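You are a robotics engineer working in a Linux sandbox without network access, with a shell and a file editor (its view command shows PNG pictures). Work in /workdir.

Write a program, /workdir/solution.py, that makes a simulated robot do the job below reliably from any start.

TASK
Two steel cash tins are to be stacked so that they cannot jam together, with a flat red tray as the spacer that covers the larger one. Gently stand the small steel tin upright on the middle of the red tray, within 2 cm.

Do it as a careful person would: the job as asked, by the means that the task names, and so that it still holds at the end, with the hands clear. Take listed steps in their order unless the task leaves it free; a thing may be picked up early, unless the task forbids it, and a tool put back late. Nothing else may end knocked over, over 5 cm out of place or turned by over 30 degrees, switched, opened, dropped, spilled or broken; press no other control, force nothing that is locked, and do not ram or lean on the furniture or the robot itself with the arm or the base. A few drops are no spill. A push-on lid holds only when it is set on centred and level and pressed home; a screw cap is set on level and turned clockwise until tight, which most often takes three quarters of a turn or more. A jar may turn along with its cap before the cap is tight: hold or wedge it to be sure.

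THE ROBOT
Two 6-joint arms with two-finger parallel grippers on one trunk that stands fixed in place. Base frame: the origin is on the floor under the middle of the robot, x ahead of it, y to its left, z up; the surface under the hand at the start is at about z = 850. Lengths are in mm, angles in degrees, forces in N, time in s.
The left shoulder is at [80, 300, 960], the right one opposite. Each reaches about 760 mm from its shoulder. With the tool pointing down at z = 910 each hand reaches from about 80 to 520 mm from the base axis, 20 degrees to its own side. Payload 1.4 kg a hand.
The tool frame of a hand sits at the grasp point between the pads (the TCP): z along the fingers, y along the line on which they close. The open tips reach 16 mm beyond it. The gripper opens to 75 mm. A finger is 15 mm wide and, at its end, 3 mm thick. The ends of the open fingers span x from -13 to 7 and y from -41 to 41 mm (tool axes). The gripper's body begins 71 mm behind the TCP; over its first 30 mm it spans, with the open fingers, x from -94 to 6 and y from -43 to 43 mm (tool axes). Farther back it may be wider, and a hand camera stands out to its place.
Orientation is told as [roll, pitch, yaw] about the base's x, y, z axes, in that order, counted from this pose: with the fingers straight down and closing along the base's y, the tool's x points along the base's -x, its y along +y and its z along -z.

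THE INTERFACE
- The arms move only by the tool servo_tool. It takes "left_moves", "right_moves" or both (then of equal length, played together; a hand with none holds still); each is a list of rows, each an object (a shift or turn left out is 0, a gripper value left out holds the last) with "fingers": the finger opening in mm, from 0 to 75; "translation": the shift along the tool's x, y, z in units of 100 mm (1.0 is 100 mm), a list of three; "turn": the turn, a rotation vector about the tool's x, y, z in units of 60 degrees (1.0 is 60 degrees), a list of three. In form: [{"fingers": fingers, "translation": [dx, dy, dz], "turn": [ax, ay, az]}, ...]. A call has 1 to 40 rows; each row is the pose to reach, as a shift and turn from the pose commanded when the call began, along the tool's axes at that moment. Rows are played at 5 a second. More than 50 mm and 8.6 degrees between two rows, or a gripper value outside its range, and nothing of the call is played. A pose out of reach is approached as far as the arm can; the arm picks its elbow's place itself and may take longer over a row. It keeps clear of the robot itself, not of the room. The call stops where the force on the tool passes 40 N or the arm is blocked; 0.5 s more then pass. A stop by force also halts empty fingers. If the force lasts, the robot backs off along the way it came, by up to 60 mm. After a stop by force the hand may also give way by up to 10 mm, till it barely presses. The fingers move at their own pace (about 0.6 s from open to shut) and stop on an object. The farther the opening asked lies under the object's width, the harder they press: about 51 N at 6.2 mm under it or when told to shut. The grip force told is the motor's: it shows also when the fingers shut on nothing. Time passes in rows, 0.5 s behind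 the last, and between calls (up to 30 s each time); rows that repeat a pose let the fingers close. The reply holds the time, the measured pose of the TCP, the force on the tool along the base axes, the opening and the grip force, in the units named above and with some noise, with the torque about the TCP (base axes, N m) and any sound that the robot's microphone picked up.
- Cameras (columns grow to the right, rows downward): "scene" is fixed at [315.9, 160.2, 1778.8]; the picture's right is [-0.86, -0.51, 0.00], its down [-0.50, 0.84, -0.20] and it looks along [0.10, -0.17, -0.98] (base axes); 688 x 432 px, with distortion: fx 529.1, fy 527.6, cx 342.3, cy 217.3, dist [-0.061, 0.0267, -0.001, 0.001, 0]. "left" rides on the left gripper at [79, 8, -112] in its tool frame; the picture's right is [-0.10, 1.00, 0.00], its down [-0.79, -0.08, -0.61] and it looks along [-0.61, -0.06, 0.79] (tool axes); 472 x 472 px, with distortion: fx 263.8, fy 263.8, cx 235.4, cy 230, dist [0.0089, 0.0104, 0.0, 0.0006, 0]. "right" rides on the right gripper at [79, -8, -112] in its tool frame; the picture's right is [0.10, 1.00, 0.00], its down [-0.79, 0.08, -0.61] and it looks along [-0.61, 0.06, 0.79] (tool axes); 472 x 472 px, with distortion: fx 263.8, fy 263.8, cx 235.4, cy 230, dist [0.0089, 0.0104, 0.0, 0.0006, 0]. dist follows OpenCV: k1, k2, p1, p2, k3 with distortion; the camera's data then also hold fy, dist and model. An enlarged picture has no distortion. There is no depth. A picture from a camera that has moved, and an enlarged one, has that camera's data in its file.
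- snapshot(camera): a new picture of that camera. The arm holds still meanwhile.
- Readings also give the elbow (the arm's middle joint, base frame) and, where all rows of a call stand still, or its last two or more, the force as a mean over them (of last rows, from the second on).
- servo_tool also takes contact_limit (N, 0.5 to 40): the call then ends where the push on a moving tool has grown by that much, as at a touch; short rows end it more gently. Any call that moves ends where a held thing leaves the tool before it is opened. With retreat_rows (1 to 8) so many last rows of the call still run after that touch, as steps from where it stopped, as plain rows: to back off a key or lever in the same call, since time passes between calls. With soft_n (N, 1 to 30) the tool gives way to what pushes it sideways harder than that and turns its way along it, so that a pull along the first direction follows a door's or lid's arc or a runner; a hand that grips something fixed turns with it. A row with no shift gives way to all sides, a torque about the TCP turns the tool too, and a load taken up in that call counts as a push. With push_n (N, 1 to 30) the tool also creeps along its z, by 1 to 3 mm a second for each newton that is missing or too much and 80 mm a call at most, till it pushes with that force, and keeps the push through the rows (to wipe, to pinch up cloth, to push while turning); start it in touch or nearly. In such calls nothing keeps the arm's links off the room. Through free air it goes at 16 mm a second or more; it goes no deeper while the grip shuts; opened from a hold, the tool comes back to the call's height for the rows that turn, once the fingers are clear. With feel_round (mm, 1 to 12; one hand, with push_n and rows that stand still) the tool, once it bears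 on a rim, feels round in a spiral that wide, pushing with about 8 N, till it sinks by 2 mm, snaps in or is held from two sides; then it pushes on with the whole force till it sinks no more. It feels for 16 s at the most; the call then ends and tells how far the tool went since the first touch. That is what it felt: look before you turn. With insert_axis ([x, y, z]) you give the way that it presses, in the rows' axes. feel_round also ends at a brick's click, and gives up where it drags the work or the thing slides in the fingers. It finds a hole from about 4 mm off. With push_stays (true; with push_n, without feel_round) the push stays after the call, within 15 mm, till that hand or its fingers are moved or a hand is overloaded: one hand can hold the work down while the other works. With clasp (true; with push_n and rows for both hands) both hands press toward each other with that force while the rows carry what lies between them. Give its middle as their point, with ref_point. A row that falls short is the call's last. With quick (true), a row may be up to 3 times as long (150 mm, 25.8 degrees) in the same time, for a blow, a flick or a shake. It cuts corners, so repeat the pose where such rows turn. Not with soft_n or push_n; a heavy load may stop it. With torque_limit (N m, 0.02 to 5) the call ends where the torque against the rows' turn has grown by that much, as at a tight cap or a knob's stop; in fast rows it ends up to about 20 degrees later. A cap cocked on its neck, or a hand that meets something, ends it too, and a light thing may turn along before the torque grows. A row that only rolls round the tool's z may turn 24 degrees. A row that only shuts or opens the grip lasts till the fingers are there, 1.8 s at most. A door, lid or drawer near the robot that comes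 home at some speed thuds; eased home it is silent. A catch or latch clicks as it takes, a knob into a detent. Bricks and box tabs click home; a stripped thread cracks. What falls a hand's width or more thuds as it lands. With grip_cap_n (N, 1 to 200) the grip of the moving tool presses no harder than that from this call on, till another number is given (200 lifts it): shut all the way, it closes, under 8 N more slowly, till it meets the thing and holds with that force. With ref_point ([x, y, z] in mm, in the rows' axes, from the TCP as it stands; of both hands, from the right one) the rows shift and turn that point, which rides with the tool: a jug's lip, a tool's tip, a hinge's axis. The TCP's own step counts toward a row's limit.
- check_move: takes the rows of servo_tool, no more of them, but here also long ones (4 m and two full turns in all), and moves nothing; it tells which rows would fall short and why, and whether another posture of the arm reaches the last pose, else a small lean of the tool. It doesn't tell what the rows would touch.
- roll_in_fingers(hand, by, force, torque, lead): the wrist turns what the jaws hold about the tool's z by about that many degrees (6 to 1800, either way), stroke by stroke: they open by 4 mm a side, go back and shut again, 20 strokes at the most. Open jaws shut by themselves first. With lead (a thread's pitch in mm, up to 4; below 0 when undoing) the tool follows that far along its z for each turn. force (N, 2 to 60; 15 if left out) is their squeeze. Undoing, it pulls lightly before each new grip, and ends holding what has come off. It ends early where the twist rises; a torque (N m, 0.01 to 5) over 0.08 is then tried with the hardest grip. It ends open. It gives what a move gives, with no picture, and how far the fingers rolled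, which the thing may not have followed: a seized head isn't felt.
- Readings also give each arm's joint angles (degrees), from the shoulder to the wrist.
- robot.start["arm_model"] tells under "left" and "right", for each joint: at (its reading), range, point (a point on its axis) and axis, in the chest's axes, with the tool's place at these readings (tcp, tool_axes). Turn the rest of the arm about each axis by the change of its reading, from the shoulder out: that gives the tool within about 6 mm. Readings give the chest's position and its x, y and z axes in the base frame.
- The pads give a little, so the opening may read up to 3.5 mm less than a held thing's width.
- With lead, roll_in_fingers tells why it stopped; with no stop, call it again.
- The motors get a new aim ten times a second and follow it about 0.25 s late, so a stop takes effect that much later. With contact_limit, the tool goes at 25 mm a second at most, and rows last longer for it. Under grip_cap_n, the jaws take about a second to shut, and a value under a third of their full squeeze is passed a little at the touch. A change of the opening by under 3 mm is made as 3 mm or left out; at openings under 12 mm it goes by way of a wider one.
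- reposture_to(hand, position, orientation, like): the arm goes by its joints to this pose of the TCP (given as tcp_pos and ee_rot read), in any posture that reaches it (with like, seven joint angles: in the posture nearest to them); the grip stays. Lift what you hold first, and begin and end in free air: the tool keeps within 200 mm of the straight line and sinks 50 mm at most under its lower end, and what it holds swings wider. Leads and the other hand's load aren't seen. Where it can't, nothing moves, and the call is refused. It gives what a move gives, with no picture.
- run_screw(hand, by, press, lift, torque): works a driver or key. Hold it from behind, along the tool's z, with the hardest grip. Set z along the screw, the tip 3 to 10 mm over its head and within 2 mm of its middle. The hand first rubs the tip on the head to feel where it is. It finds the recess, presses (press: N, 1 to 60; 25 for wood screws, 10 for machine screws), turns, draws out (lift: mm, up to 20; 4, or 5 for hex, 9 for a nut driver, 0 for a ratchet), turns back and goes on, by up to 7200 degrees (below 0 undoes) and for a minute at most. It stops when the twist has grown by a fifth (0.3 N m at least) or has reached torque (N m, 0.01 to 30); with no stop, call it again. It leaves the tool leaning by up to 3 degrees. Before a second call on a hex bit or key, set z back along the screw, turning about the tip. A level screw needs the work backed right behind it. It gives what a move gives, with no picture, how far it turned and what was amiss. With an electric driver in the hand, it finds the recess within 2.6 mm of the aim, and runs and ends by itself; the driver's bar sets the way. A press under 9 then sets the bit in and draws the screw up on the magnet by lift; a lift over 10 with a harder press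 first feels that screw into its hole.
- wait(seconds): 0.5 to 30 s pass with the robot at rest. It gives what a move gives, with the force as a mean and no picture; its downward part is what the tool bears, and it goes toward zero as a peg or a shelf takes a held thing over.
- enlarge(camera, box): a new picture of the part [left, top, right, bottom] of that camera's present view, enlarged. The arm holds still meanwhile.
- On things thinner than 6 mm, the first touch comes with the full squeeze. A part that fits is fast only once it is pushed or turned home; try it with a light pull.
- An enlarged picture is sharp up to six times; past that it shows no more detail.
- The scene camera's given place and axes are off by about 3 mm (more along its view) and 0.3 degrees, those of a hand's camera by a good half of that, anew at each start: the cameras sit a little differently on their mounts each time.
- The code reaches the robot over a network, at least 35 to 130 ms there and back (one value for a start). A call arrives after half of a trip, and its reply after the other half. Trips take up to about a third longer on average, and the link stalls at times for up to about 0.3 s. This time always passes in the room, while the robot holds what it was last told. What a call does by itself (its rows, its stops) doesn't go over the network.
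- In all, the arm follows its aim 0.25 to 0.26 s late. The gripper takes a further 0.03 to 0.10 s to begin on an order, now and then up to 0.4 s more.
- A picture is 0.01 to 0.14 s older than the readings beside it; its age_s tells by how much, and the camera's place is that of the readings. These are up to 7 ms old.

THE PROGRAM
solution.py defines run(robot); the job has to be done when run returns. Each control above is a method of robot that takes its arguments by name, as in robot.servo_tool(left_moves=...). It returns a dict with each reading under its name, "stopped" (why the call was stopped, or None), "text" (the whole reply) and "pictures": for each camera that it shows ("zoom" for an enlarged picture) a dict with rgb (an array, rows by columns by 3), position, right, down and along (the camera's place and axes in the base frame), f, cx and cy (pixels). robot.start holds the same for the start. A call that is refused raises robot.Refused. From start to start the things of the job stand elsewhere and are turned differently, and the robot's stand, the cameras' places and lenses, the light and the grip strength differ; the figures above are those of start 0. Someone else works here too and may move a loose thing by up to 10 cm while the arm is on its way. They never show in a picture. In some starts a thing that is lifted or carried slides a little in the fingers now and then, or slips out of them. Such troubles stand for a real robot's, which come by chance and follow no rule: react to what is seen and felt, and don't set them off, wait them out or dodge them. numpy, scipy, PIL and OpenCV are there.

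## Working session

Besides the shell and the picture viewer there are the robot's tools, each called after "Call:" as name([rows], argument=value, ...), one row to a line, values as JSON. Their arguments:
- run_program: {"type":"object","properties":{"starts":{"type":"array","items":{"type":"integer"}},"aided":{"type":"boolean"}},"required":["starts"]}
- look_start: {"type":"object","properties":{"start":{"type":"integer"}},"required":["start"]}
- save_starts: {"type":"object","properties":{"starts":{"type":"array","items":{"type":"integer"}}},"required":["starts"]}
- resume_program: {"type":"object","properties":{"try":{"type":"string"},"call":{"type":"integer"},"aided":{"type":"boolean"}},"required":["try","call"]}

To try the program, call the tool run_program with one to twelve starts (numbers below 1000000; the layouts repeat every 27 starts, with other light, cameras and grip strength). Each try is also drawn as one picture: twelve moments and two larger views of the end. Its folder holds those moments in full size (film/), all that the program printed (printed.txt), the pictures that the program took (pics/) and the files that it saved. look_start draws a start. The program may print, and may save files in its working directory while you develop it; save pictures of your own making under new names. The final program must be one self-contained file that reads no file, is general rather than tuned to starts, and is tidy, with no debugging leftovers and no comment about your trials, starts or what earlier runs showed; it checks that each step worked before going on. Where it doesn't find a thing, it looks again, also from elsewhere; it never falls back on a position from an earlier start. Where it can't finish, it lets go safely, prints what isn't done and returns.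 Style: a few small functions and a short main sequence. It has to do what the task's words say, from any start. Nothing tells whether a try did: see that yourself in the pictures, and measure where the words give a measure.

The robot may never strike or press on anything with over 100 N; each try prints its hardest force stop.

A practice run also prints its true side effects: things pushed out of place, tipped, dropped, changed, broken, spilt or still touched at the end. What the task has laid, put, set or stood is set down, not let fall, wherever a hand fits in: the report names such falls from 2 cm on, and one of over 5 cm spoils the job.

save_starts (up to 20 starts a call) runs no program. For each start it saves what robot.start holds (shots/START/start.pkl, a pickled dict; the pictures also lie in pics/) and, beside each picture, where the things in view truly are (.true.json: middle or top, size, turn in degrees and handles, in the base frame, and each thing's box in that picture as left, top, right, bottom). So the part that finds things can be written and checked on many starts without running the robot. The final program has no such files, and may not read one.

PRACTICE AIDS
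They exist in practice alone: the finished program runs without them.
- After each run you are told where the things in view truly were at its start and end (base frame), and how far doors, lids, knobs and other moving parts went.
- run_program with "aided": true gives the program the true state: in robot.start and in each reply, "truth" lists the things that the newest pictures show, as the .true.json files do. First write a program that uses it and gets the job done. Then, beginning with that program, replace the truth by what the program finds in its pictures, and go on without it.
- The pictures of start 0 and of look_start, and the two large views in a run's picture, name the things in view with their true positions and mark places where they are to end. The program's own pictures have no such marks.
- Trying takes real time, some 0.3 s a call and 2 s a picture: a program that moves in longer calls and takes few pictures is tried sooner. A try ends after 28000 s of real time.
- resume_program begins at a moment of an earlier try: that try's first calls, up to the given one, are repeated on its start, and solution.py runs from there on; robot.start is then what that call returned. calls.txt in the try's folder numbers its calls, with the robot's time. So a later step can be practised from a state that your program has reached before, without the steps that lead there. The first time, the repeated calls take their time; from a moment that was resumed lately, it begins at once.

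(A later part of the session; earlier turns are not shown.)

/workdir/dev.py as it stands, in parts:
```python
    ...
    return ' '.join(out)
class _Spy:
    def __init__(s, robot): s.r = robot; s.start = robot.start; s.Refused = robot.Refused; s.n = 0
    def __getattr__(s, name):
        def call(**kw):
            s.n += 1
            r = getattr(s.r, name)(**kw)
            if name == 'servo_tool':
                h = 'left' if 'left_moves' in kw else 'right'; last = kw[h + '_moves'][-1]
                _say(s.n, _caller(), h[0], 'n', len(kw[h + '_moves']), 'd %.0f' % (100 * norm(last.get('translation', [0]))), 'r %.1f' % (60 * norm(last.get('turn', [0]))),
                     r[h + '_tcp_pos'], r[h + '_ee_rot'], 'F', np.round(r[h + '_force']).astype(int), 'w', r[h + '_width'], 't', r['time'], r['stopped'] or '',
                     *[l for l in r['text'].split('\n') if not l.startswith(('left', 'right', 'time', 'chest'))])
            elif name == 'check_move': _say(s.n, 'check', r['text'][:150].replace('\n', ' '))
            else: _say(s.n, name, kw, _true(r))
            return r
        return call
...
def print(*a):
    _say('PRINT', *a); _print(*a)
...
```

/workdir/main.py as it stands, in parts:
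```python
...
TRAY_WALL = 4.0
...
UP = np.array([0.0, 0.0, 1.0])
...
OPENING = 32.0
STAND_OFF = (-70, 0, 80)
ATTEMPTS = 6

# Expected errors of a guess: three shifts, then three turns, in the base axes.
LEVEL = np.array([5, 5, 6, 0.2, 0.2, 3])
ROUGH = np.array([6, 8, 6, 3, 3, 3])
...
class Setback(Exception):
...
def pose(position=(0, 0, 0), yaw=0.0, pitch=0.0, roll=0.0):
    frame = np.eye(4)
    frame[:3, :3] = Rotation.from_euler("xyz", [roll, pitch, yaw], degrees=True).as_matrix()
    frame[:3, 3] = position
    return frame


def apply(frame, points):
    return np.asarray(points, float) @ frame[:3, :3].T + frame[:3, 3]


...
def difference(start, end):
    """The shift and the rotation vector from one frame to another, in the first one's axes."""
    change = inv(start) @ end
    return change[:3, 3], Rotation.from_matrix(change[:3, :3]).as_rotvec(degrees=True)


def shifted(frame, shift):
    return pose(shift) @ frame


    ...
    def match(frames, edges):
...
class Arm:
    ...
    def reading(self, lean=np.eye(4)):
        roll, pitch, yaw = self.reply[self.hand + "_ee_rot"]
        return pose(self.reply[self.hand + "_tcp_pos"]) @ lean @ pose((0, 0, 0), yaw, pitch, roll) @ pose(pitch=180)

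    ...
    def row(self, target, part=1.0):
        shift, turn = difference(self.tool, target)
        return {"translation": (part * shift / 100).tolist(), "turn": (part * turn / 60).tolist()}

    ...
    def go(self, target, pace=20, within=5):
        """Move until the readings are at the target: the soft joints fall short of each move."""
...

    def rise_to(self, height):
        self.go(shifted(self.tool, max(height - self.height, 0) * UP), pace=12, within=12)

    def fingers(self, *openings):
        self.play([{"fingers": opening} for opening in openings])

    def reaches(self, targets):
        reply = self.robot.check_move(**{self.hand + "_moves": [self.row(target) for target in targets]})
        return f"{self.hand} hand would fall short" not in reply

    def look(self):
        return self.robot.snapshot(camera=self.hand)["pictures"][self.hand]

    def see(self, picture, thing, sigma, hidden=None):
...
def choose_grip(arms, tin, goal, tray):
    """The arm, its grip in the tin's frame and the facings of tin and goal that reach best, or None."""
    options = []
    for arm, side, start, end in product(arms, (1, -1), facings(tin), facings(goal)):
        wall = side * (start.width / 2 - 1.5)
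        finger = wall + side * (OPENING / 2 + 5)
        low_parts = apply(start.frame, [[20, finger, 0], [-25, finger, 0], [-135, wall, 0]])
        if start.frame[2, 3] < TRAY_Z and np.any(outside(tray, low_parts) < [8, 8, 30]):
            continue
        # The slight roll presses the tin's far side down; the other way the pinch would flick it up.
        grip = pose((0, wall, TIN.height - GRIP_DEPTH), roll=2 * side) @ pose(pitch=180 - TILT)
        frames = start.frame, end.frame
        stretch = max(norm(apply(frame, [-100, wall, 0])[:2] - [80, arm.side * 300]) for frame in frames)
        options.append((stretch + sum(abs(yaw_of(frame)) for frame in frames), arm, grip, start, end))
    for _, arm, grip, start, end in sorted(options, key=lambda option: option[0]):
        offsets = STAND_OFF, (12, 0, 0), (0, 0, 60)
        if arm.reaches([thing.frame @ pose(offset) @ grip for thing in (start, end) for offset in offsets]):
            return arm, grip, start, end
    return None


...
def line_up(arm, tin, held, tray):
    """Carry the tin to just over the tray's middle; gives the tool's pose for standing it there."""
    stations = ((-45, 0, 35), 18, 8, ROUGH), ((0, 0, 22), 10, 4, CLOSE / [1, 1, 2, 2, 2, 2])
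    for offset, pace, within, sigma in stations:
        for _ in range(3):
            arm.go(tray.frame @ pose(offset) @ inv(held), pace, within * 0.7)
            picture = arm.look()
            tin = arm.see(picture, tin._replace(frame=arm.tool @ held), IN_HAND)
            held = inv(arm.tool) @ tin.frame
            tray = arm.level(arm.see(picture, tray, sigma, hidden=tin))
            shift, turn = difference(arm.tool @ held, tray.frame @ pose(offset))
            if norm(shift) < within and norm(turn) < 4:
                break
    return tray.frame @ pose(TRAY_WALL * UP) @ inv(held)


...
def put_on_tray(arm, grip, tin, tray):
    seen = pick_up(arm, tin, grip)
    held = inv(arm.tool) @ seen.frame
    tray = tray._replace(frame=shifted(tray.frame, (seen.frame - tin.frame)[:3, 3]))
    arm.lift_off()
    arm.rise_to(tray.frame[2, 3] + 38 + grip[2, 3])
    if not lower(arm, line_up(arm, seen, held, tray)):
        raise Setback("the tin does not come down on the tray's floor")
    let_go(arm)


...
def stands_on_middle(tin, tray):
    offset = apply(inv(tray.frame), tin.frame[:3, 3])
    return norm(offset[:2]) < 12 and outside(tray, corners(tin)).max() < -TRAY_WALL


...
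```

```bash
cd /workdir; for s in 2007 2012; do grep -v "go left" runs/010_start$s/log.txt | cut -c1-170 | sed 's/move<//;s/<put_on_tra[y]*//;s/<line_up<line_up/<lu/' | awk '/fingers<pick_up.* n 5/{p=NR} /resting/{q=NR} {a[NR]=$0} END{for(i=p+3;i<q;i++) print a[i]}'; echo; done; python - <<'E'
import glob,re
for d in sorted(glob.glob('/workdir/runs/00[79]*')+glob.glob('/workdir/runs/010*')):
    w=[float(x) for x in re.findall(r' w ([\d.]+) t',open(d+'/log.txt').read())]; w=[x for x in w if x<5]
    if max(w)-min(w)>0.05: print(d[-13:],[x for i,x in enumerate(w) if i==0 or x!=w[i-1]])
E
```

```text
22 lift_off r n 3 d 9 r 1.6 [508.0, -179.7, 894.5] [-1.2, -45.8, 1.3] F [ 1  2 -3] w 2.2 t 28.1 
23 go<rise_to r n 7 d 63 r 0.0 [506.5, -181.5, 956.9] [-1.0, -46.1, 1.1] F [ 0 -1 -3] w 2.2 t 30.1 
    tcp in tin [  4.6 -38.1  30.2]
24 go<lu r n 12 d 195 r 0.5 [509.0, 10.1, 973.8] [-0.1, -47.6, 0.7] F [-5 -4 -2] w 1.9 t 33.1 
25 go<lu r n 3 d 19 r 1.3 [508.4, 13.4, 956.4] [-0.9, -46.2, 0.9] F [-1 -1  0] w 1.9 t 34.4 
26 snapshot {'camera': 'right'} 
    fit tin 0.73 [506.3  53.  923.8] [-0.8 -1.7  0.2] moved [ 1.9  0.8 -3.2]
    fit tray 0.81 [548.  59. 892.] [ 3.7 -0.8  0.4] moved [-1.3  5.7  0.2]
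27 go<lu r n 2 d 3 r 4.5 [503.3, 18.0, 944.2] [3.4, -44.3, -1.8] F [4 4 0] w 1.9 t 36.7 
28 go<lu r n 2 d 12 r 1.6 [505.3, 12.1, 956.2] [5.9, -45.3, -4.0] F [4 4 1] w 1.9 t 37.8 
29 snapshot {'camera': 'right'} 
    fit tin 0.78 [503.2  54.7 926.6] [ 4.1 -1.   0.2] moved [ 0.4  0.5 -0.4]
    fit tray 0.82 [549.2  55.9 893.5] [ 3.1 -0.4 -0.3] moved [ 1.2 -3.1  1.3]
30 go<lu r n 6 d 47 r 1.3 [551.9, 14.2, 955.5] [6.3, -46.1, -5.0] F [-6 -5 -2] w 1.9 t 40.9 
31 go<lu r n 3 d 10 r 1.9 [551.2, 12.0, 946.2] [4.4, -44.3, -3.6] F [-4 -3 -1] w 1.9 t 42.1 
32 snapshot {'camera': 'right'} 
    fit tin 0.74 [549.   53.9 916.1] [ 3.1 -0.  -0.5] moved [-0.1 -0.2  0.2]
    fit tray 0.85 [549.7  54.5 892.3] [ 2.8 -0.1 -0.1] moved [ 0.6 -0.8 -0.8]

28 go<rise_to l n 6 d 60 r 0.0 [456.7, -0.0, 960.3] [-3.3, -45.3, 2.3] F [ 0  0 -4] w 2.1 t 34.0 
    tcp in tin [ 1.4 39.3 29.9]
29 go<lu l n 12 d 186 r 0.6 [452.6, 184.0, 947.3] [-4.6, -44.3, 3.6] F [ 3 -1  1] w 2.1 t 37.0 
30 go<lu l n 2 d 12 r 1.0 [448.7, 187.1, 952.8] [-3.5, -44.2, 2.5] F [ 0  0 -4] w 2.1 t 38.0 
31 go<lu l n 2 d 7 r 0.5 [452.5, 187.3, 962.0] [-3.4, -44.8, 2.7] F [ 2 -1 -3] w 2.1 t 39.0 
32 snapshot {'camera': 'left'} 
    fit tin 0.73 [451.8 146.5 935. ] [-2.  -0.6  0.4] moved [ 0.3  0.9 -0.5]
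    fit tray 0.87 [502.2 145.5 898. ] [-2.7 -1.4  0.2] moved [ 6.7  4.1 -0.1]
33 go<lu l n 7 d 52 r 1.0 [500.7, 187.8, 953.5] [-4.3, -46.1, 3.1] F [-4  0 -1] w 2.1 t 42.3 
34 go<lu l n 2 d 8 r 0.6 [501.7, 187.7, 946.1] [-4.1, -45.4, 3.0] F [-5  0  0] w 2.1 t 43.3 
35 snapshot {'camera': 'left'} 
    fit tin 0.71 [501.6 146.9 919.2] [-2.6 -1.1  0.5] moved [ 0.4  0.2 -0.3]
    fit tray 0.90 [502.3 147.  896.5] [-2.4 -1.3  0. ] moved [ 0.5  0.8 -0.3]

s/007_start19 [2.3, 2.1]
ns/007_start3 [2.0, 1.8]
ns/007_start6 [2.2, 2.0]
009_start1111 [2.3, 2.0]
/009_start404 [2.2, 2.0]
/009_start505 [2.2, 2.1]
010_start2004 [2.2, 2.0]
010_start2005 [2.2, 2.0]
010_start2007 [2.2, 1.9]
010_start2010 [2.2, 2.0]
010_start2011 [2.2, 1.9]
```

```bash
cd /workdir; python - <<'E'
s=open('main.py').read()
def rep(a,b):
    global s
    assert s.count(a)==1,(a,s.count(a)); s=s.replace(a,b)
rep('''        shift, turn = difference(self.tool, target)
        return {"translation"''','''        shift, turn = difference(self.reading(), target)[0], difference(self.tool, target)[1]
        return {"translation"''')
rep('''    def rise_to(self, height):
        self.go(shifted(self.tool, max(height - self.height, 0) * UP), pace=12, within=12)
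''','''    def rise_to(self, height):
        """Up and a little back, away from the arm's full stretch, where it would swing."""
        self.go(shifted(self.tool, max(height - self.height, 0) * np.array([-0.6, 0, 1])), pace=14, within=10)
''')
rep('''        return self.robot.snapshot(camera=self.hand)["pictures"][self.hand]
''','''        self.reply = self.robot.snapshot(camera=self.hand)
        return self.reply["pictures"][self.hand]
''')
rep('''    def reaches(self, targets):
        reply =''','''    def stretch(self, target):
        """From the shoulder to the wrist, seen from above."""
        return (apply(target, [0, 0, -150]) - [80, self.side * 300, 0]) * [1, 1, 0]

    def reaches(self, targets):
        """Whether the arm gets to these poses with some reach to spare."""
        targets = [shifted(target, SPARE_REACH * self.stretch(target) / norm(self.stretch(target))) for target in targets]
        reply =''')
rep('''        frames = start.frame, end.frame
        stretch = max(norm(apply(frame, [-100, wall, 0])[:2] - [80, arm.side * 300]) for frame in frames)
''','''        frames = start.frame, end.frame
        stretch = max(norm(arm.stretch(frame @ grip)) for frame in frames)
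''')
rep('''        offsets = STAND_OFF, (12, 0, 0), (0, 0, 60)
        if arm.reaches([thing.frame @ pose(offset) @ grip for thing in (start, end) for offset in offsets]):
''','''        if arm.reaches([thing.frame @ pose(offset) @ grip for thing in (start, end) for offset in (STAND_OFF, 5 * UP)]):
''')
rep('''STAND_OFF = (-70, 0, 80)
''','''STAND_OFF = (-70, 0, 80)
CARRY = 50.0  # the carried tin's foot over the tray's foot
CREEP = 3.0  # the soft arm slides forward as the tray takes the tin
SPARE_REACH = 30.0
''')
rep('''((-45, 0, 35), 18, 8, ROUGH), ((0, 0, 22), 10, 4,''','''((-45, 0, CARRY), 16, 9, ROUGH), ((-CREEP, 0, 22), 10, 4,''')
rep('''pose(TRAY_WALL * UP) @ inv(held)''','''pose((-CREEP, 0, TRAY_WALL)) @ inv(held)''')
rep('''arm.rise_to(tray.frame[2, 3] + 38 + grip[2, 3])''','''arm.rise_to(tray.frame[2, 3] + CARRY + grip[2, 3])''')
rep('norm(offset[:2]) < 12','norm(offset[:2]) < 14')
open('main.py','w').write(s)
d=open('dev.py').read()
d=d.replace('''class _Spy:''','''def _coins(r):
    T = r.get('truth') or []
    t = [t for t in T if t['name'] == 'cash tin' and t['size'][0] < 90]
    if not t: return ''
    F = pose(t[0]['centre'], t[0]['yaw'] + 90)
    c = [apply(inv(F), c['centre']) for c in T if c['name'] == 'coin']
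    return f"| tin {t[0]['centre']} t{t[0]['tilt']} coins " + ' '.join('%.0f,%.0f' % tuple(p[:2]) for p in sorted(c, key=lambda p: p[1]) if norm(p) < 70)
class _Spy:''')
d=d.replace("r['stopped'] or '',","'e', r[h + '_joint angles'][3], r['stopped'] or '', _coins(r),")
open('dev.py','w').write(d)
E
cat main.py dev.py > solution.py
```

```text
(no output)
```

Call:
run_program(starts=[2001,2007,2012,404], aided=true)

```text
start 2001: the program crashed; ended at 11 s after 8 calls; force stops 0; side effects: none; picture: runs/016_start2001/film.png
truly, at the start (base frame, mm): cash tin middle [510.0, -90.0, 867.0], turned -90.0 degrees; cash tray middle [550.0, 100.0, 890.0], turned 0.0 degrees; coin middle [526.0, -116.0, 855.0], turned -118.0 degrees; coin middle [526.0, -90.0, 855.0], turned 8.0 degrees; hand vacuum middle [620.0, -359.0, 926.0], turned -85.0 degrees; cash tin middle [550.0, 100.0, 867.0], turned -90.0 degrees; coin middle [526.0, -64.0, 855.0], turned -136.0 degrees; humidifier dial middle [665.0, 285.0, 900.0], turned to 0.0 degrees (shut 0.0, open 120.0); dusters drawer middle [530.0, 136.0, 695.0], slid to 0.0 (shut 0.0, open 336.0); filling jug middle [707.0, 492.0, 920.0], turned 110.0 degrees; humidifier middle [770.0, 320.0, 945.0], turned -90.0 degrees; humidifier lid middle [763.0, 320.0, 1048.0], turned to -0.0 degrees (shut 0.0, open 100.0); kitchen scale tare button middle [714.0, -5.0, 869.0], slid to -0.0 (shut 0.0, open 2.0); bin bags drawer middle [530.0, 136.0, 515.0], slid to 0.0 (shut 0.0, open 336.0); cleaners cupboard door middle [406.0, -369.0, 448.0], turned to 0.0 degrees (shut 0.0, open 100.0)
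truly, at the end (base frame, mm): cash tin middle [510.0, -90.0, 867.0], turned -90.0 degrees; cash tray middle [550.0, 100.0, 890.0], turned 0.0 degrees; coin middle [526.0, -64.0, 855.0], turned -136.0 degrees; coin middle [526.0, -90.0, 855.0], turned 8.0 degrees; coin middle [526.0, -116.0, 855.0], turned -118.0 degrees; cash tin middle [550.0, 100.0, 867.0], turned -90.0 degrees; hand vacuum middle [620.0, -359.0, 926.0], turned -85.0 degrees; kitchen scale tare button middle [714.0, -5.0, 869.0], slid to -0.0 (shut 0.0, open 2.0); dusters drawer middle [530.0, 136.0, 695.0], slid to 0.0 (shut 0.0, open 336.0); kitchen scale middle [800.0, 50.0, 859.0], turned -90.0 degrees; humidifier dial middle [665.0, 285.0, 900.0], turned to 0.0 degrees (shut 0.0, open 120.0); cleaners cupboard door middle [406.0, -369.0, 448.0], turned to 0.0 degrees (shut 0.0, open 100.0)
truly, parts that move: humidifier dial turns from 0 (shut) to 120 (open) degrees: 0 at the start, 0 to 0 on the way, 0 at the end; dusters drawer slides from 0 (shut) to 336 (open) mm: 0 at the start, 0 to 0 on the way, 0 at the end; humidifier lid turns from 0 (shut) to 100 (open) degrees: -0 at the start, -0 to -0 on the way, -0 at the end; kitchen scale tare button slides from 0 (shut) to 2 (open) mm: -0 at the start, -0 to -0 on the way, -0 at the end; bin bags drawer slides from 0 (shut) to 336 (open) mm: 0 at the start, 0 to 0 on the way, 0 at the end; cleaners cupboard door turns from 0 (shut) to 100 (open) degrees: 0 at the start, 0 to 0 on the way, 0 at the end
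Traceback (most recent call last):
  File "solution.py", line 618, in run
    try: _run(_Spy(robot))
         ~~~~^^^^^^^^^^^^^
  File "solution.py", line 549, in run
    move_tin(arms, tin, tray)
    ~~~~~~~~^^^^^^^^^^^^^^^^^
  File "solution.py", line 512, in move_tin
    return put_on_tray(*plan)
  File "solution.py", line 494, in put_on_tray
    seen = pick_up(arm, tin, grip)
  File "solution.py", line 443, in pick_up
    tin = arm.level(arm.see(arm.look(), tin, sigma))
                    ~~~~~~~^^^^^^^^^^^^^^^^^^^^^^^^
  File "solution.py", line 372, in see
    to_reading = self.reading() @ inv(self.tool)
                 ~~~~~~~~~~~~^^
  File "solution.py", line 295, in reading
    roll, pitch, yaw = self.reply[self.hand + "_ee_rot"]
                       ~~~~~~~~~~^^^^^^^^^^^^^^^^^^^^^^^
KeyError: 'left_ee_rot'

start 2007: the program crashed; ended at 10 s after 8 calls; force stops 0; side effects: none; picture: runs/016_start2007/film.png
truly, at the start (base frame, mm): cash tin middle [510.0, -140.0, 867.0], turned -90.0 degrees; cash tray middle [550.0, 50.0, 890.0], turned 0.0 degrees; coin middle [526.0, -166.0, 855.0], turned -118.0 degrees; coin middle [526.0, -140.0, 855.0], turned 8.0 degrees; coin middle [526.0, -114.0, 855.0], turned -136.0 degrees; hand vacuum middle [620.0, -409.0, 926.0], turned -85.0 degrees; humidifier dial middle [665.0, 235.0, 900.0], turned to 0.0 degrees (shut 0.0, open 120.0); cash tin middle [550.0, 50.0, 867.0], turned -90.0 degrees; dusters drawer middle [530.0, 86.0, 695.0], slid to 0.0 (shut 0.0, open 336.0); hand vacuum power button middle [627.0, -489.0, 1002.0], slid to -0.0 (shut 0.0, open 2.0); filling jug middle [707.0, 442.0, 920.0], turned 110.0 degrees; humidifier middle [770.0, 270.0, 945.0], turned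 -90.0 degrees; kitchen scale tare button middle [714.0, -55.0, 869.0], slid to -0.0 (shut 0.0, open 2.0); humidifier lid middle [763.0, 270.0, 1048.0], turned to -0.0 degrees (shut 0.0, open 100.0)
truly, at the end (base frame, mm): cash tin middle [510.0, -140.0, 867.0], turned -90.0 degrees; cash tray middle [550.0, 50.0, 890.0], turned 0.0 degrees; coin middle [526.0, -166.0, 855.0], turned -118.0 degrees; coin middle [526.0, -140.0, 855.0], turned 8.0 degrees; coin middle [526.0, -114.0, 855.0], turned -136.0 degrees; humidifier dial middle [665.0, 235.0, 900.0], turned to 0.0 degrees (shut 0.0, open 120.0); cash tin middle [550.0, 50.0, 867.0], turned -90.0 degrees; kitchen scale tare button middle [714.0, -55.0, 869.0], slid to -0.0 (shut 0.0, open 2.0); dusters drawer middle [530.0, 86.0, 695.0], slid to 0.0 (shut 0.0, open 336.0); hand vacuum middle [620.0, -409.0, 926.0], turned -85.0 degrees; filling jug middle [707.0, 442.0, 920.0], turned 110.0 degrees; hand vacuum power button middle [627.0, -489.0, 1002.0], slid to -0.0 (shut 0.0, open 2.0); humidifier middle [770.0, 270.0, 945.0], turned -90.0 degrees; humidifier lid middle [763.0, 270.0, 1048.0], turned to -0.0 degrees (shut 0.0, open 100.0); kitchen scale middle [800.0, 0.0, 859.0], turned -90.0 degrees; shampoo stock bottle middle [880.0, -230.0, 949.0], turned -90.0 degrees
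truly, parts that move: humidifier dial turns from 0 (shut) to 120 (open) degrees: 0 at the start, 0 to 0 on the way, 0 at the end; dusters drawer slides from 0 (shut) to 336 (open) mm: 0 at the start, 0 to 0 on the way, 0 at the end; hand vacuum power button slides from 0 (shut) to 2 (open) mm: -0 at the start, -0 to -0 on the way, -0 at the end; kitchen scale tare button slides from 0 (shut) to 2 (open) mm: -0 at the start, -0 to -0 on the way, -0 at the end; humidifier lid turns from 0 (shut) to 100 (open) degrees: -0 at the start, -0 to -0 on the way, -0 at the end
Traceback (most recent call last):
  File "solution.py", line 618, in run
    try: _run(_Spy(robot))
         ~~~~^^^^^^^^^^^^^
  File "solution.py", line 549, in run
    move_tin(arms, tin, tray)
    ~~~~~~~~^^^^^^^^^^^^^^^^^
  File "solution.py", line 512, in move_tin
    return put_on_tray(*plan)
  File "solution.py", line 494, in put_on_tray
    seen = pick_up(arm, tin, grip)
  File "solution.py", line 443, in pick_up
    tin = arm.level(arm.see(arm.look(), tin, sigma))
                    ~~~~~~~^^^^^^^^^^^^^^^^^^^^^^^^
  File "solution.py", line 372, in see
    to_reading = self.reading() @ inv(self.tool)
                 ~~~~~~~~~~~~^^
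  File "solution.py", line 295, in reading
    roll, pitch, yaw = self.reply[self.hand + "_ee_rot"]
                       ~~~~~~~~~~^^^^^^^^^^^^^^^^^^^^^^^
KeyError: 'right_ee_rot'

start 2012: the program crashed; ended at 11 s after 8 calls; force stops 0; side effects: none; picture: runs/016_start2012/film.png
truly, at the start (base frame, mm): cash tin middle [460.0, -40.0, 867.0], turned -90.0 degrees; cash tray middle [500.0, 150.0, 890.0], turned 0.0 degrees; cash tin middle [500.0, 150.0, 867.0], turned -90.0 degrees; hand vacuum middle [570.0, -309.0, 926.0], turned -85.0 degrees; humidifier dial middle [615.0, 335.0, 900.0], turned to 0.0 degrees (shut 0.0, open 120.0); hand vacuum power button middle [577.0, -389.0, 1002.0], slid to -0.0 (shut 0.0, open 2.0); dusters drawer middle [480.0, 186.0, 695.0], slid to 0.0 (shut 0.0, open 336.0); coin middle [476.0, -66.0, 855.0], turned -118.0 degrees; coin middle [476.0, -40.0, 855.0], turned 8.0 degrees; coin middle [476.0, -14.0, 855.0], turned -136.0 degrees; humidifier middle [720.0, 370.0, 945.0], turned -90.0 degrees; filling jug middle [657.0, 542.0, 920.0], turned 110.0 degrees; humidifier lid middle [713.0, 370.0, 1048.0], turned to -0.0 degrees (shut 0.0, open 100.0); kitchen scale tare button middle [664.0, 45.0, 869.0], slid to -0.0 (shut 0.0, open 2.0); bin bags drawer middle [480.0, 186.0, 515.0], slid to 0.0 (shut 0.0, open 336.0); kitchen scale middle [750.0, 100.0, 859.0], turned -90.0 degrees
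truly, at the end (base frame, mm): cash tin middle [460.0, -40.0, 867.0], turned -90.0 degrees; cash tray middle [500.0, 150.0, 890.0], turned 0.0 degrees; coin middle [476.0, -14.0, 855.0], turned -136.0 degrees; coin middle [476.0, -40.0, 855.0], turned 8.0 degrees; coin middle [476.0, -66.0, 855.0], turned -118.0 degrees; hand vacuum middle [570.0, -309.0, 926.0], turned -85.0 degrees; cash tin middle [500.0, 150.0, 867.0], turned -90.0 degrees; hand vacuum power button middle [577.0, -389.0, 1002.0], slid to -0.0 (shut 0.0, open 2.0); kitchen scale tare button middle [664.0, 45.0, 869.0], slid to -0.0 (shut 0.0, open 2.0); dusters drawer middle [480.0, 186.0, 695.0], slid to 0.0 (shut 0.0, open 336.0); kitchen scale middle [750.0, 100.0, 859.0], turned -90.0 degrees; humidifier dial middle [615.0, 335.0, 900.0], turned to 0.0 degrees (shut 0.0, open 120.0); cleaners cupboard door middle [356.0, -319.0, 448.0], turned to 0.0 degrees (shut 0.0, open 100.0); room shampoo bottle middle [830.0, -250.0, 924.0], turned -90.0 degrees
truly, parts that move: humidifier dial turns from 0 (shut) to 120 (open) degrees: 0 at the start, 0 to 0 on the way, 0 at the end; hand vacuum power button slides from 0 (shut) to 2 (open) mm: -0 at the start, -0 to -0 on the way, -0 at the end; dusters drawer slides from 0 (shut) to 336 (open) mm: 0 at the start, 0 to 0 on the way, 0 at the end; humidifier lid turns from 0 (shut) to 100 (open) degrees: -0 at the start, -0 to -0 on the way, -0 at the end; kitchen scale tare button slides from 0 (shut) to 2 (open) mm: -0 at the start, -0 to -0 on the way, -0 at the end; bin bags drawer slides from 0 (shut) to 336 (open) mm: 0 at the start, 0 to 0 on the way, 0 at the end; cleaners cupboard door turns from 0 (shut) to 100 (open) degrees: 0 at the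 start, 0 to 0 on the way, 0 at the end
Traceback (most recent call last):
  File "solution.py", line 618, in run
    try: _run(_Spy(robot))
         ~~~~^^^^^^^^^^^^^
  File "solution.py", line 549, in run
    move_tin(arms, tin, tray)
    ~~~~~~~~^^^^^^^^^^^^^^^^^
  File "solution.py", line 512, in move_tin
    return put_on_tray(*plan)
  File "solution.py", line 494, in put_on_tray
    seen = pick_up(arm, tin, grip)
  File "solution.py", line 443, in pick_up
    tin = arm.level(arm.see(arm.look(), tin, sigma))
                    ~~~~~~~^^^^^^^^^^^^^^^^^^^^^^^^
  File "solution.py", line 372, in see
    to_reading = self.reading() @ inv(self.tool)
                 ~~~~~~~~~~~~^^
  File "solution.py", line 295, in reading
    roll, pitch, yaw = self.reply[self.hand + "_ee_rot"]
                       ~~~~~~~~~~^^^^^^^^^^^^^^^^^^^^^^^
KeyError: 'left_ee_rot'

start 404: the program crashed; ended at 10 s after 8 calls; force stops 0; side effects: none; picture: runs/016_start404/film.png
truly, at the start (base frame, mm): cash tin middle [460.0, -140.0, 867.0], turned -90.0 degrees; cash tray middle [500.0, 50.0, 890.0], turned 0.0 degrees; coin middle [476.0, -166.0, 855.0], turned -118.0 degrees; coin middle [476.0, -140.0, 855.0], turned 8.0 degrees; coin middle [476.0, -114.0, 855.0], turned -136.0 degrees; hand vacuum middle [570.0, -409.0, 926.0], turned -85.0 degrees; humidifier dial middle [615.0, 235.0, 900.0], turned to 0.0 degrees (shut 0.0, open 120.0); cash tin middle [500.0, 50.0, 867.0], turned -90.0 degrees; hand vacuum power button middle [577.0, -489.0, 1002.0], slid to -0.0 (shut 0.0, open 2.0); filling jug middle [657.0, 442.0, 920.0], turned 110.0 degrees; humidifier middle [720.0, 270.0, 945.0], turned -90.0 degrees; humidifier lid middle [713.0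, 270.0, 1048.0], turned to -0.0 degrees (shut 0.0, open 100.0); kitchen scale tare button middle [664.0, -55.0, 869.0], slid to -0.0 (shut 0.0, open 2.0); room shampoo bottle middle [830.0, -350.0, 924.0], turned -90.0 degrees; bin bags drawer middle [480.0, 86.0, 515.0], slid to 0.0 (shut 0.0, open 336.0); shampoo stock bottle middle [830.0, -230.0, 949.0], turned -90.0 degrees
truly, at the end (base frame, mm): cash tin middle [460.0, -140.0, 867.0], turned -90.0 degrees; cash tray middle [500.0, 50.0, 890.0], turned 0.0 degrees; coin middle [476.0, -166.0, 855.0], turned -118.0 degrees; coin middle [476.0, -140.0, 855.0], turned 8.0 degrees; coin middle [476.0, -114.0, 855.0], turned -136.0 degrees; humidifier dial middle [615.0, 235.0, 900.0], turned to 0.0 degrees (shut 0.0, open 120.0); cash tin middle [500.0, 50.0, 867.0], turned -90.0 degrees; filling jug middle [657.0, 442.0, 920.0], turned 110.0 degrees; kitchen scale tare button middle [664.0, -55.0, 869.0], slid to -0.0 (shut 0.0, open 2.0); hand vacuum middle [570.0, -409.0, 926.0], turned -85.0 degrees; humidifier middle [720.0, 270.0, 945.0], turned -90.0 degrees; hand vacuum power button middle [577.0, -489.0, 1002.0], slid to -0.0 (shut 0.0, open 2.0); humidifier lid middle [713.0, 270.0, 1048.0], turned to -0.0 degrees (shut 0.0, open 100.0); kitchen scale middle [750.0, 0.0, 859.0], turned -90.0 degrees; shampoo stock bottle middle [830.0, -230.0, 949.0], turned -90.0 degrees; bin bags drawer middle [480.0, 86.0, 515.0], slid to 0.0 (shut 0.0, open 336.0)
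truly, parts that move: humidifier dial turns from 0 (shut) to 120 (open) degrees: 0 at the start, 0 to 0 on the way, 0 at the end; hand vacuum power button slides from 0 (shut) to 2 (open) mm: -0 at the start, -0 to -0 on the way, -0 at the end; humidifier lid turns from 0 (shut) to 100 (open) degrees: -0 at the start, -0 to -0 on the way, -0 at the end; kitchen scale tare button slides from 0 (shut) to 2 (open) mm: -0 at the start, -0 to -0 on the way, -0 at the end; bin bags drawer slides from 0 (shut) to 336 (open) mm: 0 at the start, 0 to 0 on the way, 0 at the end
Traceback (most recent call last):
  File "solution.py", line 618, in run
    try: _run(_Spy(robot))
         ~~~~^^^^^^^^^^^^^
  File "solution.py", line 549, in run
    move_tin(arms, tin, tray)
    ~~~~~~~~^^^^^^^^^^^^^^^^^
  File "solution.py", line 512, in move_tin
    return put_on_tray(*plan)
  File "solution.py", line 494, in put_on_tray
    seen = pick_up(arm, tin, grip)
  File "solution.py", line 443, in pick_up
    tin = arm.level(arm.see(arm.look(), tin, sigma))
                    ~~~~~~~^^^^^^^^^^^^^^^^^^^^^^^^
  File "solution.py", line 372, in see
    to_reading = self.reading() @ inv(self.tool)
                 ~~~~~~~~~~~~^^
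  File "solution.py", line 295, in reading
    roll, pitch, yaw = self.reply[self.hand + "_ee_rot"]
                       ~~~~~~~~~~^^^^^^^^^^^^^^^^^^^^^^^
KeyError: 'right_ee_rot'
```

```bash
cd /workdir; python - <<'E'
s=open('main.py').read()
s=s.replace('''        self.reply = self.robot.snapshot(camera=self.hand)
        return self.reply["pictures"][self.hand]
''','''        return self.robot.snapshot(camera=self.hand)["pictures"][self.hand]
''')
open('main.py','w').write(s)
E
cat main.py dev.py > solution.py
```

```text
(no output)
```

Call:
run_program(starts=[2001,2007,2012], aided=true)

```text
start 2001: the program ran to its end; ended at 72 s after 52 calls; force stops 0; side effects: none; picture: runs/017_start2001/film.png
truly, at the start (base frame, mm): cash tin middle [510.0, -90.0, 867.0], turned -90.0 degrees; cash tray middle [550.0, 100.0, 890.0], turned 0.0 degrees; coin middle [526.0, -116.0, 855.0], turned -118.0 degrees; coin middle [526.0, -90.0, 855.0], turned 8.0 degrees; hand vacuum middle [620.0, -359.0, 926.0], turned -85.0 degrees; cash tin middle [550.0, 100.0, 867.0], turned -90.0 degrees; coin middle [526.0, -64.0, 855.0], turned -136.0 degrees; humidifier dial middle [665.0, 285.0, 900.0], turned to 0.0 degrees (shut 0.0, open 120.0); dusters drawer middle [530.0, 136.0, 695.0], slid to 0.0 (shut 0.0, open 336.0); filling jug middle [707.0, 492.0, 920.0], turned 110.0 degrees; humidifier middle [770.0, 320.0, 945.0], turned -90.0 degrees; humidifier lid middle [763.0, 320.0, 1048.0], turned to -0.0 degrees (shut 0.0, open 100.0); kitchen scale tare button middle [714.0, -5.0, 869.0], slid to -0.0 (shut 0.0, open 2.0); bin bags drawer middle [530.0, 136.0, 515.0], slid to 0.0 (shut 0.0, open 336.0); cleaners cupboard door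 middle [406.0, -369.0, 448.0], turned to 0.0 degrees (shut 0.0, open 100.0)
truly, at the end (base frame, mm): cash tin middle [551.0, 100.0, 905.0], turned -90.0 degrees; cash tray middle [550.0, 100.0, 890.0], turned 0.0 degrees; hand vacuum middle [620.0, -359.0, 926.0], turned -85.0 degrees; coin middle [567.0, 126.0, 893.0], turned -136.0 degrees; coin middle [567.0, 100.0, 893.0], turned 8.0 degrees; cash tin middle [550.0, 100.0, 867.0], turned -90.0 degrees; humidifier dial middle [665.0, 285.0, 900.0], turned to 0.0 degrees (shut 0.0, open 120.0); coin middle [567.0, 74.0, 893.0], turned -118.0 degrees; kitchen scale tare button middle [714.0, -5.0, 869.0], slid to -0.0 (shut 0.0, open 2.0); dusters drawer middle [530.0, 136.0, 695.0], slid to 0.0 (shut 0.0, open 336.0); cleaners cupboard door middle [406.0, -369.0, 448.0], turned to 0.0 degrees (shut 0.0, open 100.0); filling jug middle [707.0, 492.0, 920.0], turned 110.0 degrees
truly, parts that move: humidifier dial turns from 0 (shut) to 120 (open) degrees: 0 at the start, 0 to 0 on the way, 0 at the end; dusters drawer slides from 0 (shut) to 336 (open) mm: 0 at the start, 0 to 0 on the way, 0 at the end; humidifier lid turns from 0 (shut) to 100 (open) degrees: -0 at the start, -0 to -0 on the way, -0 at the end; kitchen scale tare button slides from 0 (shut) to 2 (open) mm: -0 at the start, -0 to -0 on the way, -0 at the end; bin bags drawer slides from 0 (shut) to 336 (open) mm: 0 at the start, 0 to 0 on the way, 0 at the end; cleaners cupboard door turns from 0 (shut) to 100 (open) degrees: 0 at the start, 0 to 0 on the way, 0 at the end
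Done: the tin stands on the middle of the tray.

start 2007: the program ran to its end; ended at 60 s after 42 calls; force stops 0; side effects: none; picture: runs/017_start2007/film.png
truly, at the start (base frame, mm): cash tin middle [510.0, -140.0, 867.0], turned -90.0 degrees; cash tray middle [550.0, 50.0, 890.0], turned 0.0 degrees; coin middle [526.0, -166.0, 855.0], turned -118.0 degrees; coin middle [526.0, -140.0, 855.0], turned 8.0 degrees; coin middle [526.0, -114.0, 855.0], turned -136.0 degrees; hand vacuum middle [620.0, -409.0, 926.0], turned -85.0 degrees; humidifier dial middle [665.0, 235.0, 900.0], turned to 0.0 degrees (shut 0.0, open 120.0); cash tin middle [550.0, 50.0, 867.0], turned -90.0 degrees; dusters drawer middle [530.0, 86.0, 695.0], slid to 0.0 (shut 0.0, open 336.0); hand vacuum power button middle [627.0, -489.0, 1002.0], slid to -0.0 (shut 0.0, open 2.0); filling jug middle [707.0, 442.0, 920.0], turned 110.0 degrees; humidifier middle [770.0, 270.0, 945.0], turned -90.0 degrees; kitchen scale tare button middle [714.0, -55.0, 869.0], slid to -0.0 (shut 0.0, open 2.0); humidifier lid middle [763.0, 270.0, 1048.0], turned to -0.0 degrees (shut 0.0, open 100.0)
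truly, at the end (base frame, mm): cash tin middle [553.0, 52.0, 905.0], turned -90.0 degrees; cash tray middle [550.0, 50.0, 890.0], turned 0.0 degrees; humidifier dial middle [665.0, 235.0, 900.0], turned to 0.0 degrees (shut 0.0, open 120.0); coin middle [569.0, 78.0, 893.0], turned -136.0 degrees; cash tin middle [550.0, 50.0, 867.0], turned -90.0 degrees; coin middle [569.0, 52.0, 893.0], turned 8.0 degrees; dusters drawer middle [530.0, 86.0, 695.0], slid to 0.0 (shut 0.0, open 336.0); coin middle [569.0, 26.0, 893.0], turned -118.0 degrees; filling jug middle [707.0, 442.0, 920.0], turned 110.0 degrees; hand vacuum middle [620.0, -409.0, 926.0], turned -85.0 degrees; hand vacuum power button middle [627.0, -489.0, 1002.0], slid to -0.0 (shut 0.0, open 2.0); humidifier middle [770.0, 270.0, 945.0], turned -90.0 degrees; humidifier lid middle [763.0, 270.0, 1048.0], turned to -0.0 degrees (shut 0.0, open 100.0)
truly, parts that move: humidifier dial turns from 0 (shut) to 120 (open) degrees: 0 at the start, 0 to 0 on the way, 0 at the end; dusters drawer slides from 0 (shut) to 336 (open) mm: 0 at the start, 0 to 0 on the way, 0 at the end; hand vacuum power button slides from 0 (shut) to 2 (open) mm: -0 at the start, -0 to -0 on the way, -0 at the end; kitchen scale tare button slides from 0 (shut) to 2 (open) mm: -0 at the start, -0 to -0 on the way, -0 at the end; humidifier lid turns from 0 (shut) to 100 (open) degrees: -0 at the start, -0 to -0 on the way, -0 at the end; bin bags drawer slides from 0 (shut) to 336 (open) mm: 0 at the start, 0 to 0 on the way, 0 at the end
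Done: the tin stands on the middle of the tray.

start 2012: the program ran to its end; ended at 65 s after 48 calls; force stops 0; side effects: none; picture: runs/017_start2012/film.png
truly, at the start (base frame, mm): cash tin middle [460.0, -40.0, 867.0], turned -90.0 degrees; cash tray middle [500.0, 150.0, 890.0], turned 0.0 degrees; cash tin middle [500.0, 150.0, 867.0], turned -90.0 degrees; hand vacuum middle [570.0, -309.0, 926.0], turned -85.0 degrees; humidifier dial middle [615.0, 335.0, 900.0], turned to 0.0 degrees (shut 0.0, open 120.0); hand vacuum power button middle [577.0, -389.0, 1002.0], slid to -0.0 (shut 0.0, open 2.0); dusters drawer middle [480.0, 186.0, 695.0], slid to 0.0 (shut 0.0, open 336.0); coin middle [476.0, -66.0, 855.0], turned -118.0 degrees; coin middle [476.0, -40.0, 855.0], turned 8.0 degrees; coin middle [476.0, -14.0, 855.0], turned -136.0 degrees; humidifier middle [720.0, 370.0, 945.0], turned -90.0 degrees; filling jug middle [657.0, 542.0, 920.0], turned 110.0 degrees; humidifier lid middle [713.0, 370.0, 1048.0], turned to -0.0 degrees (shut 0.0, open 100.0); kitchen scale tare button middle [664.0, 45.0, 869.0], slid to -0.0 (shut 0.0, open 2.0); bin bags drawer middle [480.0, 186.0, 515.0], slid to 0.0 (shut 0.0, open 336.0); kitchen scale middle [750.0, 100.0, 859.0], turned -90.0 degrees
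truly, at the end (base frame, mm): cash tin middle [502.0, 149.0, 905.0], turned -90.0 degrees; cash tray middle [500.0, 150.0, 890.0], turned 0.0 degrees; hand vacuum middle [570.0, -309.0, 926.0], turned -85.0 degrees; hand vacuum power button middle [577.0, -389.0, 1002.0], slid to -0.0 (shut 0.0, open 2.0); coin middle [517.0, 158.0, 893.0], turned -134.0 degrees; coin middle [521.0, 123.0, 893.0], turned -114.0 degrees; coin middle [521.0, 111.0, 903.0], turned 0.0 degrees; humidifier dial middle [615.0, 335.0, 900.0], turned to 0.0 degrees (shut 0.0, open 120.0); dusters drawer middle [480.0, 186.0, 695.0], slid to 0.0 (shut 0.0, open 336.0); humidifier lid middle [713.0, 370.0, 1048.0], turned to -0.0 degrees (shut 0.0, open 100.0); humidifier middle [720.0, 370.0, 945.0], turned -90.0 degrees; filling jug middle [657.0, 542.0, 920.0], turned 110.0 degrees; cleaners cupboard door middle [356.0, -319.0, 448.0], turned to 0.0 degrees (shut 0.0, open 100.0); kitchen scale tare button middle [664.0, 45.0, 869.0], slid to -0.0 (shut 0.0, open 2.0); room shampoo bottle middle [830.0, -250.0, 924.0], turned -90.0 degrees
truly, parts that move: humidifier dial turns from 0 (shut) to 120 (open) degrees: 0 at the start, 0 to 0 on the way, 0 at the end; hand vacuum power button slides from 0 (shut) to 2 (open) mm: -0 at the start, -0 to -0 on the way, -0 at the end; dusters drawer slides from 0 (shut) to 336 (open) mm: 0 at the start, 0 to 0 on the way, 0 at the end; humidifier lid turns from 0 (shut) to 100 (open) degrees: -0 at the start, -0 to -0 on the way, -0 at the end; kitchen scale tare button slides from 0 (shut) to 2 (open) mm: -0 at the start, -0 to -0 on the way, -0 at the end; bin bags drawer slides from 0 (shut) to 336 (open) mm: 0 at the start, 0 to 0 on the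 way, 0 at the end; cleaners cupboard door turns from 0 (shut) to 100 (open) degrees: 0 at the start, 0 to 0 on the way, 0 at the end
Done: the tin stands on the middle of the tray.
```

```bash
cd /workdir; cat > brief.py <<'E'
import sys,re,glob
for d in sorted(glob.glob(f'runs/{sys.argv[1]}*')):
    print(d); last=None
    for l in open(d+'/log.txt'):
        m=re.match(r'(\d+) (\S+) . n (\d+) d (\d+).*?(\[.*?\]).* w ([\d.]+) t ([\d.]+) e ([\d.]+)(.*)',l)
        if 'PRINT' in l: print(l.strip())
        if not m: continue
        c=m[9].split('coins')[-1].strip()
        c=[tuple(map(float,x.split(','))) for x in c.split() if ',' in x]
        key=(m[6],)
        ch=last is None or m[6]!=last[0] or (len(c)==len(last[1]) and any(abs(a-b)>2 for p,q in zip(c,last[1]) for a,b in zip(p,q))) or len(c)!=len(last[1])
        if ch or int(m[4])>50: print(' ',m[1],m[2].replace('move<','')[:18],'d',m[4],m[5],'w',m[6],'e',m[8],m[9].strip()); last=(m[6],c)
E
python brief.py 017
```

```text
runs/017_start2001
  5 go<rise_to<pick_up d 83 [350.0, 301.4, 960.1] w 74.9 e 92.5 | tin [510.0, -90.0, 867.0] t0 coins 16,-26 16,0 16,26
  6 fingers<pick_up<pu d 0 [350.4, 301.8, 960.7] w 31.7 e 92.5 | tin [510.0, -90.0, 867.0] t0 coins 16,-26 16,0 16,26
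  7 go<pick_up<put_on_ d 362 [444.3, -44.8, 967.1] w 31.7 e 69.8 | tin [510.0, -90.0, 867.0] t0 coins 16,-26 16,0 16,26
  9 go<pick_up<put_on_ d 82 [511.7, -51.1, 923.0] w 31.7 e 47.0 | tin [510.0, -90.0, 867.0] t0 coins 16,-26 16,0 16,26
  25 fingers<pick_up<pu d 0 [516.7, -43.7, 881.3] w 2.2 e 56.9 | tin [510.0, -90.0, 868.0] t1 coins 16,-26 16,0 16,26
  28 go<rise_to<put_on_ d 84 [473.4, -41.6, 962.9] w 2.2 e 55.5 | tin [467.0, -89.0, 948.0] t1 coins 16,-26 16,0 16,26
  29 go<line_up<line_up d 191 [506.6, 144.9, 969.5] w 2.2 e 91.3 | tin [504.0, 99.0, 961.0] t2 coins 16,-26 16,0 16,26
  44 fingers<let_go<put d 0 [556.0, 142.5, 911.0] w 14.0 e 86.2 | tin [551.0, 100.0, 905.0] t0 coins 16,-26 16,0 16,26
  47 fingers<park<clear d 0 [556.8, 142.6, 920.0] w 32.0 e 83.9 | tin [551.0, 100.0, 905.0] t0 coins 16,-26 16,0 16,26
  48 go<rise_to<park<cl d 64 [525.1, 143.5, 972.8] w 32.0 e 84.5 | tin [551.0, 100.0, 905.0] t0 coins 16,-26 16,0 16,26
  49 go<park<clear d 286 [311.6, 327.5, 1009.8] w 32.0 e 129.7 | tin [551.0, 100.0, 905.0] t0 coins 16,-26 16,0 16,26
PRINT Done: the tin stands on the middle of the tray.
runs/017_start2007
  5 go<rise_to<pick_up d 94 [347.9, -297.1, 961.1] w 74.9 e 93.6 | tin [510.0, -140.0, 867.0] t0 coins 16,-26 16,0 16,26
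  6 fingers<pick_up<pu d 0 [348.1, -297.2, 962.3] w 31.9 e 93.5 | tin [510.0, -140.0, 867.0] t0 coins 16,-26 16,0 16,26
  7 go<pick_up<put_on_ d 145 [439.8, -185.3, 960.2] w 31.9 e 116.9 | tin [510.0, -140.0, 867.0] t0 coins 16,-26 16,0 16,26
  9 go<pick_up<put_on_ d 69 [497.8, -177.8, 932.0] w 31.9 e 108.9 | tin [510.0, -140.0, 867.0] t0 coins 16,-26 16,0 16,26
  15 fingers<pick_up<pu d 0 [510.1, -179.2, 884.0] w 2.2 e 112.7 | tin [511.0, -140.0, 868.0] t1 coins 16,-25 16,1 16,27
  19 go<rise_to<put_on_ d 86 [466.4, -180.0, 968.5] w 2.2 e 110.8 | tin [468.0, -144.0, 951.0] t2 coins 16,-25 16,1 15,27
  20 go<line_up<line_up d 196 [506.0, 8.7, 978.2] w 2.2 e 66.2 | tin [509.0, 44.0, 961.0] t3 coins 16,-26 16,-0 16,26
  33 fingers<let_go<put d 0 [551.1, 14.0, 919.9] w 14.2 e 63.0 | tin [553.0, 52.0, 905.0] t0 coins 16,-26 16,0 16,26
  36 fingers<park<clear d 0 [551.7, 13.9, 933.5] w 32.2 e 60.1 | tin [553.0, 52.0, 905.0] t0 coins 16,-26 16,0 16,26
  39 go<park<clear d 407 [310.0, -330.1, 1007.2] w 32.2 e 133.1 | tin [553.0, 52.0, 905.0] t0 coins 16,-26 16,0 16,26
PRINT Done: the tin stands on the middle of the tray.
runs/017_start2012
  5 go<rise_to<pick_up d 92 [349.4, 300.8, 959.9] w 75.0 e 93.4 | tin [460.0, -40.0, 867.0] t0 coins 16,-26 16,0 16,26
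  6 fingers<pick_up<pu d 0 [349.5, 300.7, 960.1] w 32.5 e 93.4 | tin [460.0, -40.0, 867.0] t0 coins 16,-26 16,0 16,26
  7 go<pick_up<put_on_ d 310 [389.6, -3.3, 965.9] w 32.5 e 92.3 | tin [460.0, -40.0, 867.0] t0 coins 16,-26 16,0 16,26
  9 go<pick_up<put_on_ d 71 [448.7, -12.2, 931.4] w 32.5 e 87.7 | tin [460.0, -40.0, 867.0] t0 coins 16,-26 16,0 16,26
  23 fingers<pick_up<pu d 0 [454.7, -5.6, 892.2] w 2.1 e 95.3 | tin [461.0, -40.0, 868.0] t1 coins 16,-26 16,0 16,27
  26 go<rise_to<put_on_ d 86 [409.8, -3.2, 975.2] w 2.1 e 90.6 | tin [418.0, -35.0, 948.0] t2 coins 16,-38 19,-25 15,10
  27 go<line_up<line_up d 194 [446.2, 185.3, 980.6] w 2.1 e 113.7 | tin [452.0, 147.0, 955.0] t1 coins 19,-38 19,-25 15,9
  29 go<line_up<line_up d 58 [490.3, 188.9, 949.8] w 2.1 e 111.6 | tin [495.0, 150.0, 924.0] t1 coins 19,-38 19,-26 15,9
  40 fingers<let_go<put d 0 [496.8, 188.4, 929.4] w 14.0 e 114.3 | tin [502.0, 149.0, 905.0] t0 coins 19,-38 19,-26 15,9
  43 fingers<park<clear d 0 [497.0, 188.6, 937.2] w 32.1 e 112.6 | tin [502.0, 149.0, 905.0] t0 coins 19,-38 19,-26 15,9
  45 go<park<clear d 218 [312.8, 328.2, 1009.6] w 32.1 e 133.4 | tin [502.0, 149.0, 905.0] t0 coins 19,-38 19,-26 15,9
PRINT Done: the tin stands on the middle of the tray.
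```

```bash
cd /workdir; python - <<'E'
import glob,pickle,numpy as np
from main import *
np.set_printoptions(precision=0,suppress=True,linewidth=200)
for d in sorted(glob.glob('runs/009*')+glob.glob('runs/010*')+glob.glob('runs/017*')):
    if '909' in d or '010_start2001' in d: continue
    L=pickle.load(open(d+'/log.pkl','rb')); o=[]
    for p,th,sig,piv,hid,fr,sc,n in L:
        if th[0]=='tin' and sig[4]==4:
            sh,tu=difference(th[-1],fr)
            if not o: o.append(f'{sh} {tu}')
            elif norm(sh)>2 or norm(tu)>2.5: o.append(f'LATER {sh} {tu}')
    print(d[5:],*o)
E
```

```text
009_start101 [-0.  2. -0.] [ 2. -0.  1.]
009_start1010 [ 1.  1. -0.] [ 2. -0.  0.]
009_start1111 [ 1.  1. -0.] [ 2. -1. -1.]
009_start1212 [1. 3. 1.] [ 2. -0. -1.]
009_start202 [ 3. -3.  1.] [2. 0. 1.]
009_start303 [ 3. -1. -1.] [2. 0. 2.]
009_start404 [ 0.  0. -3.] [-1. -4.  1.] LATER [-2. -2.  1.] [-0. -0. -0.]
009_start505 [ 0. -0. -1.] [ 2. -0. -1.]
009_start606 [ 1. -1.  0.] [ 2. -0.  1.]
009_start707 [1. 0. 0.] [ 2. -1. -1.]
009_start808 [ 1.  0. -1.] [ 2. -1. -0.]
010_start2002 [-1.  2.  1.] [ 2. -0. -1.]
010_start2003 [ 0.  5. -0.] [ 2. -0.  0.]
010_start2004 [-1.  0. -0.] [ 2. -0.  0.]
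010_start2005 [ 1.  2. -0.] [ 2. -0. -0.]
010_start2006 [ 2. -1.  0.] [-2. -0. -0.]
010_start2007 [ 2.  1. -3.] [-2. -1.  0.]
010_start2008 [ 1. -3.  0.] [ 2. -0.  1.]
010_start2009 [-1.  2. -1.] [ 1. -0. -1.]
010_start2010 [ 0. -3. -0.] [ 2. -0. -1.]
010_start2011 [ 1. -1. -0.] [ 2. -1. -1.]
010_start2012 [ 0.  1. -0.] [ 3. -1. -0.]
017_start2001 [ 0.  0. -0.] [ 2. -1. -1.]
017_start2007 [ 1. -0. -0.] [-1. -0.  1.]
017_start2012 [ 3.  1. -1.] [2. 0. 1.]
```

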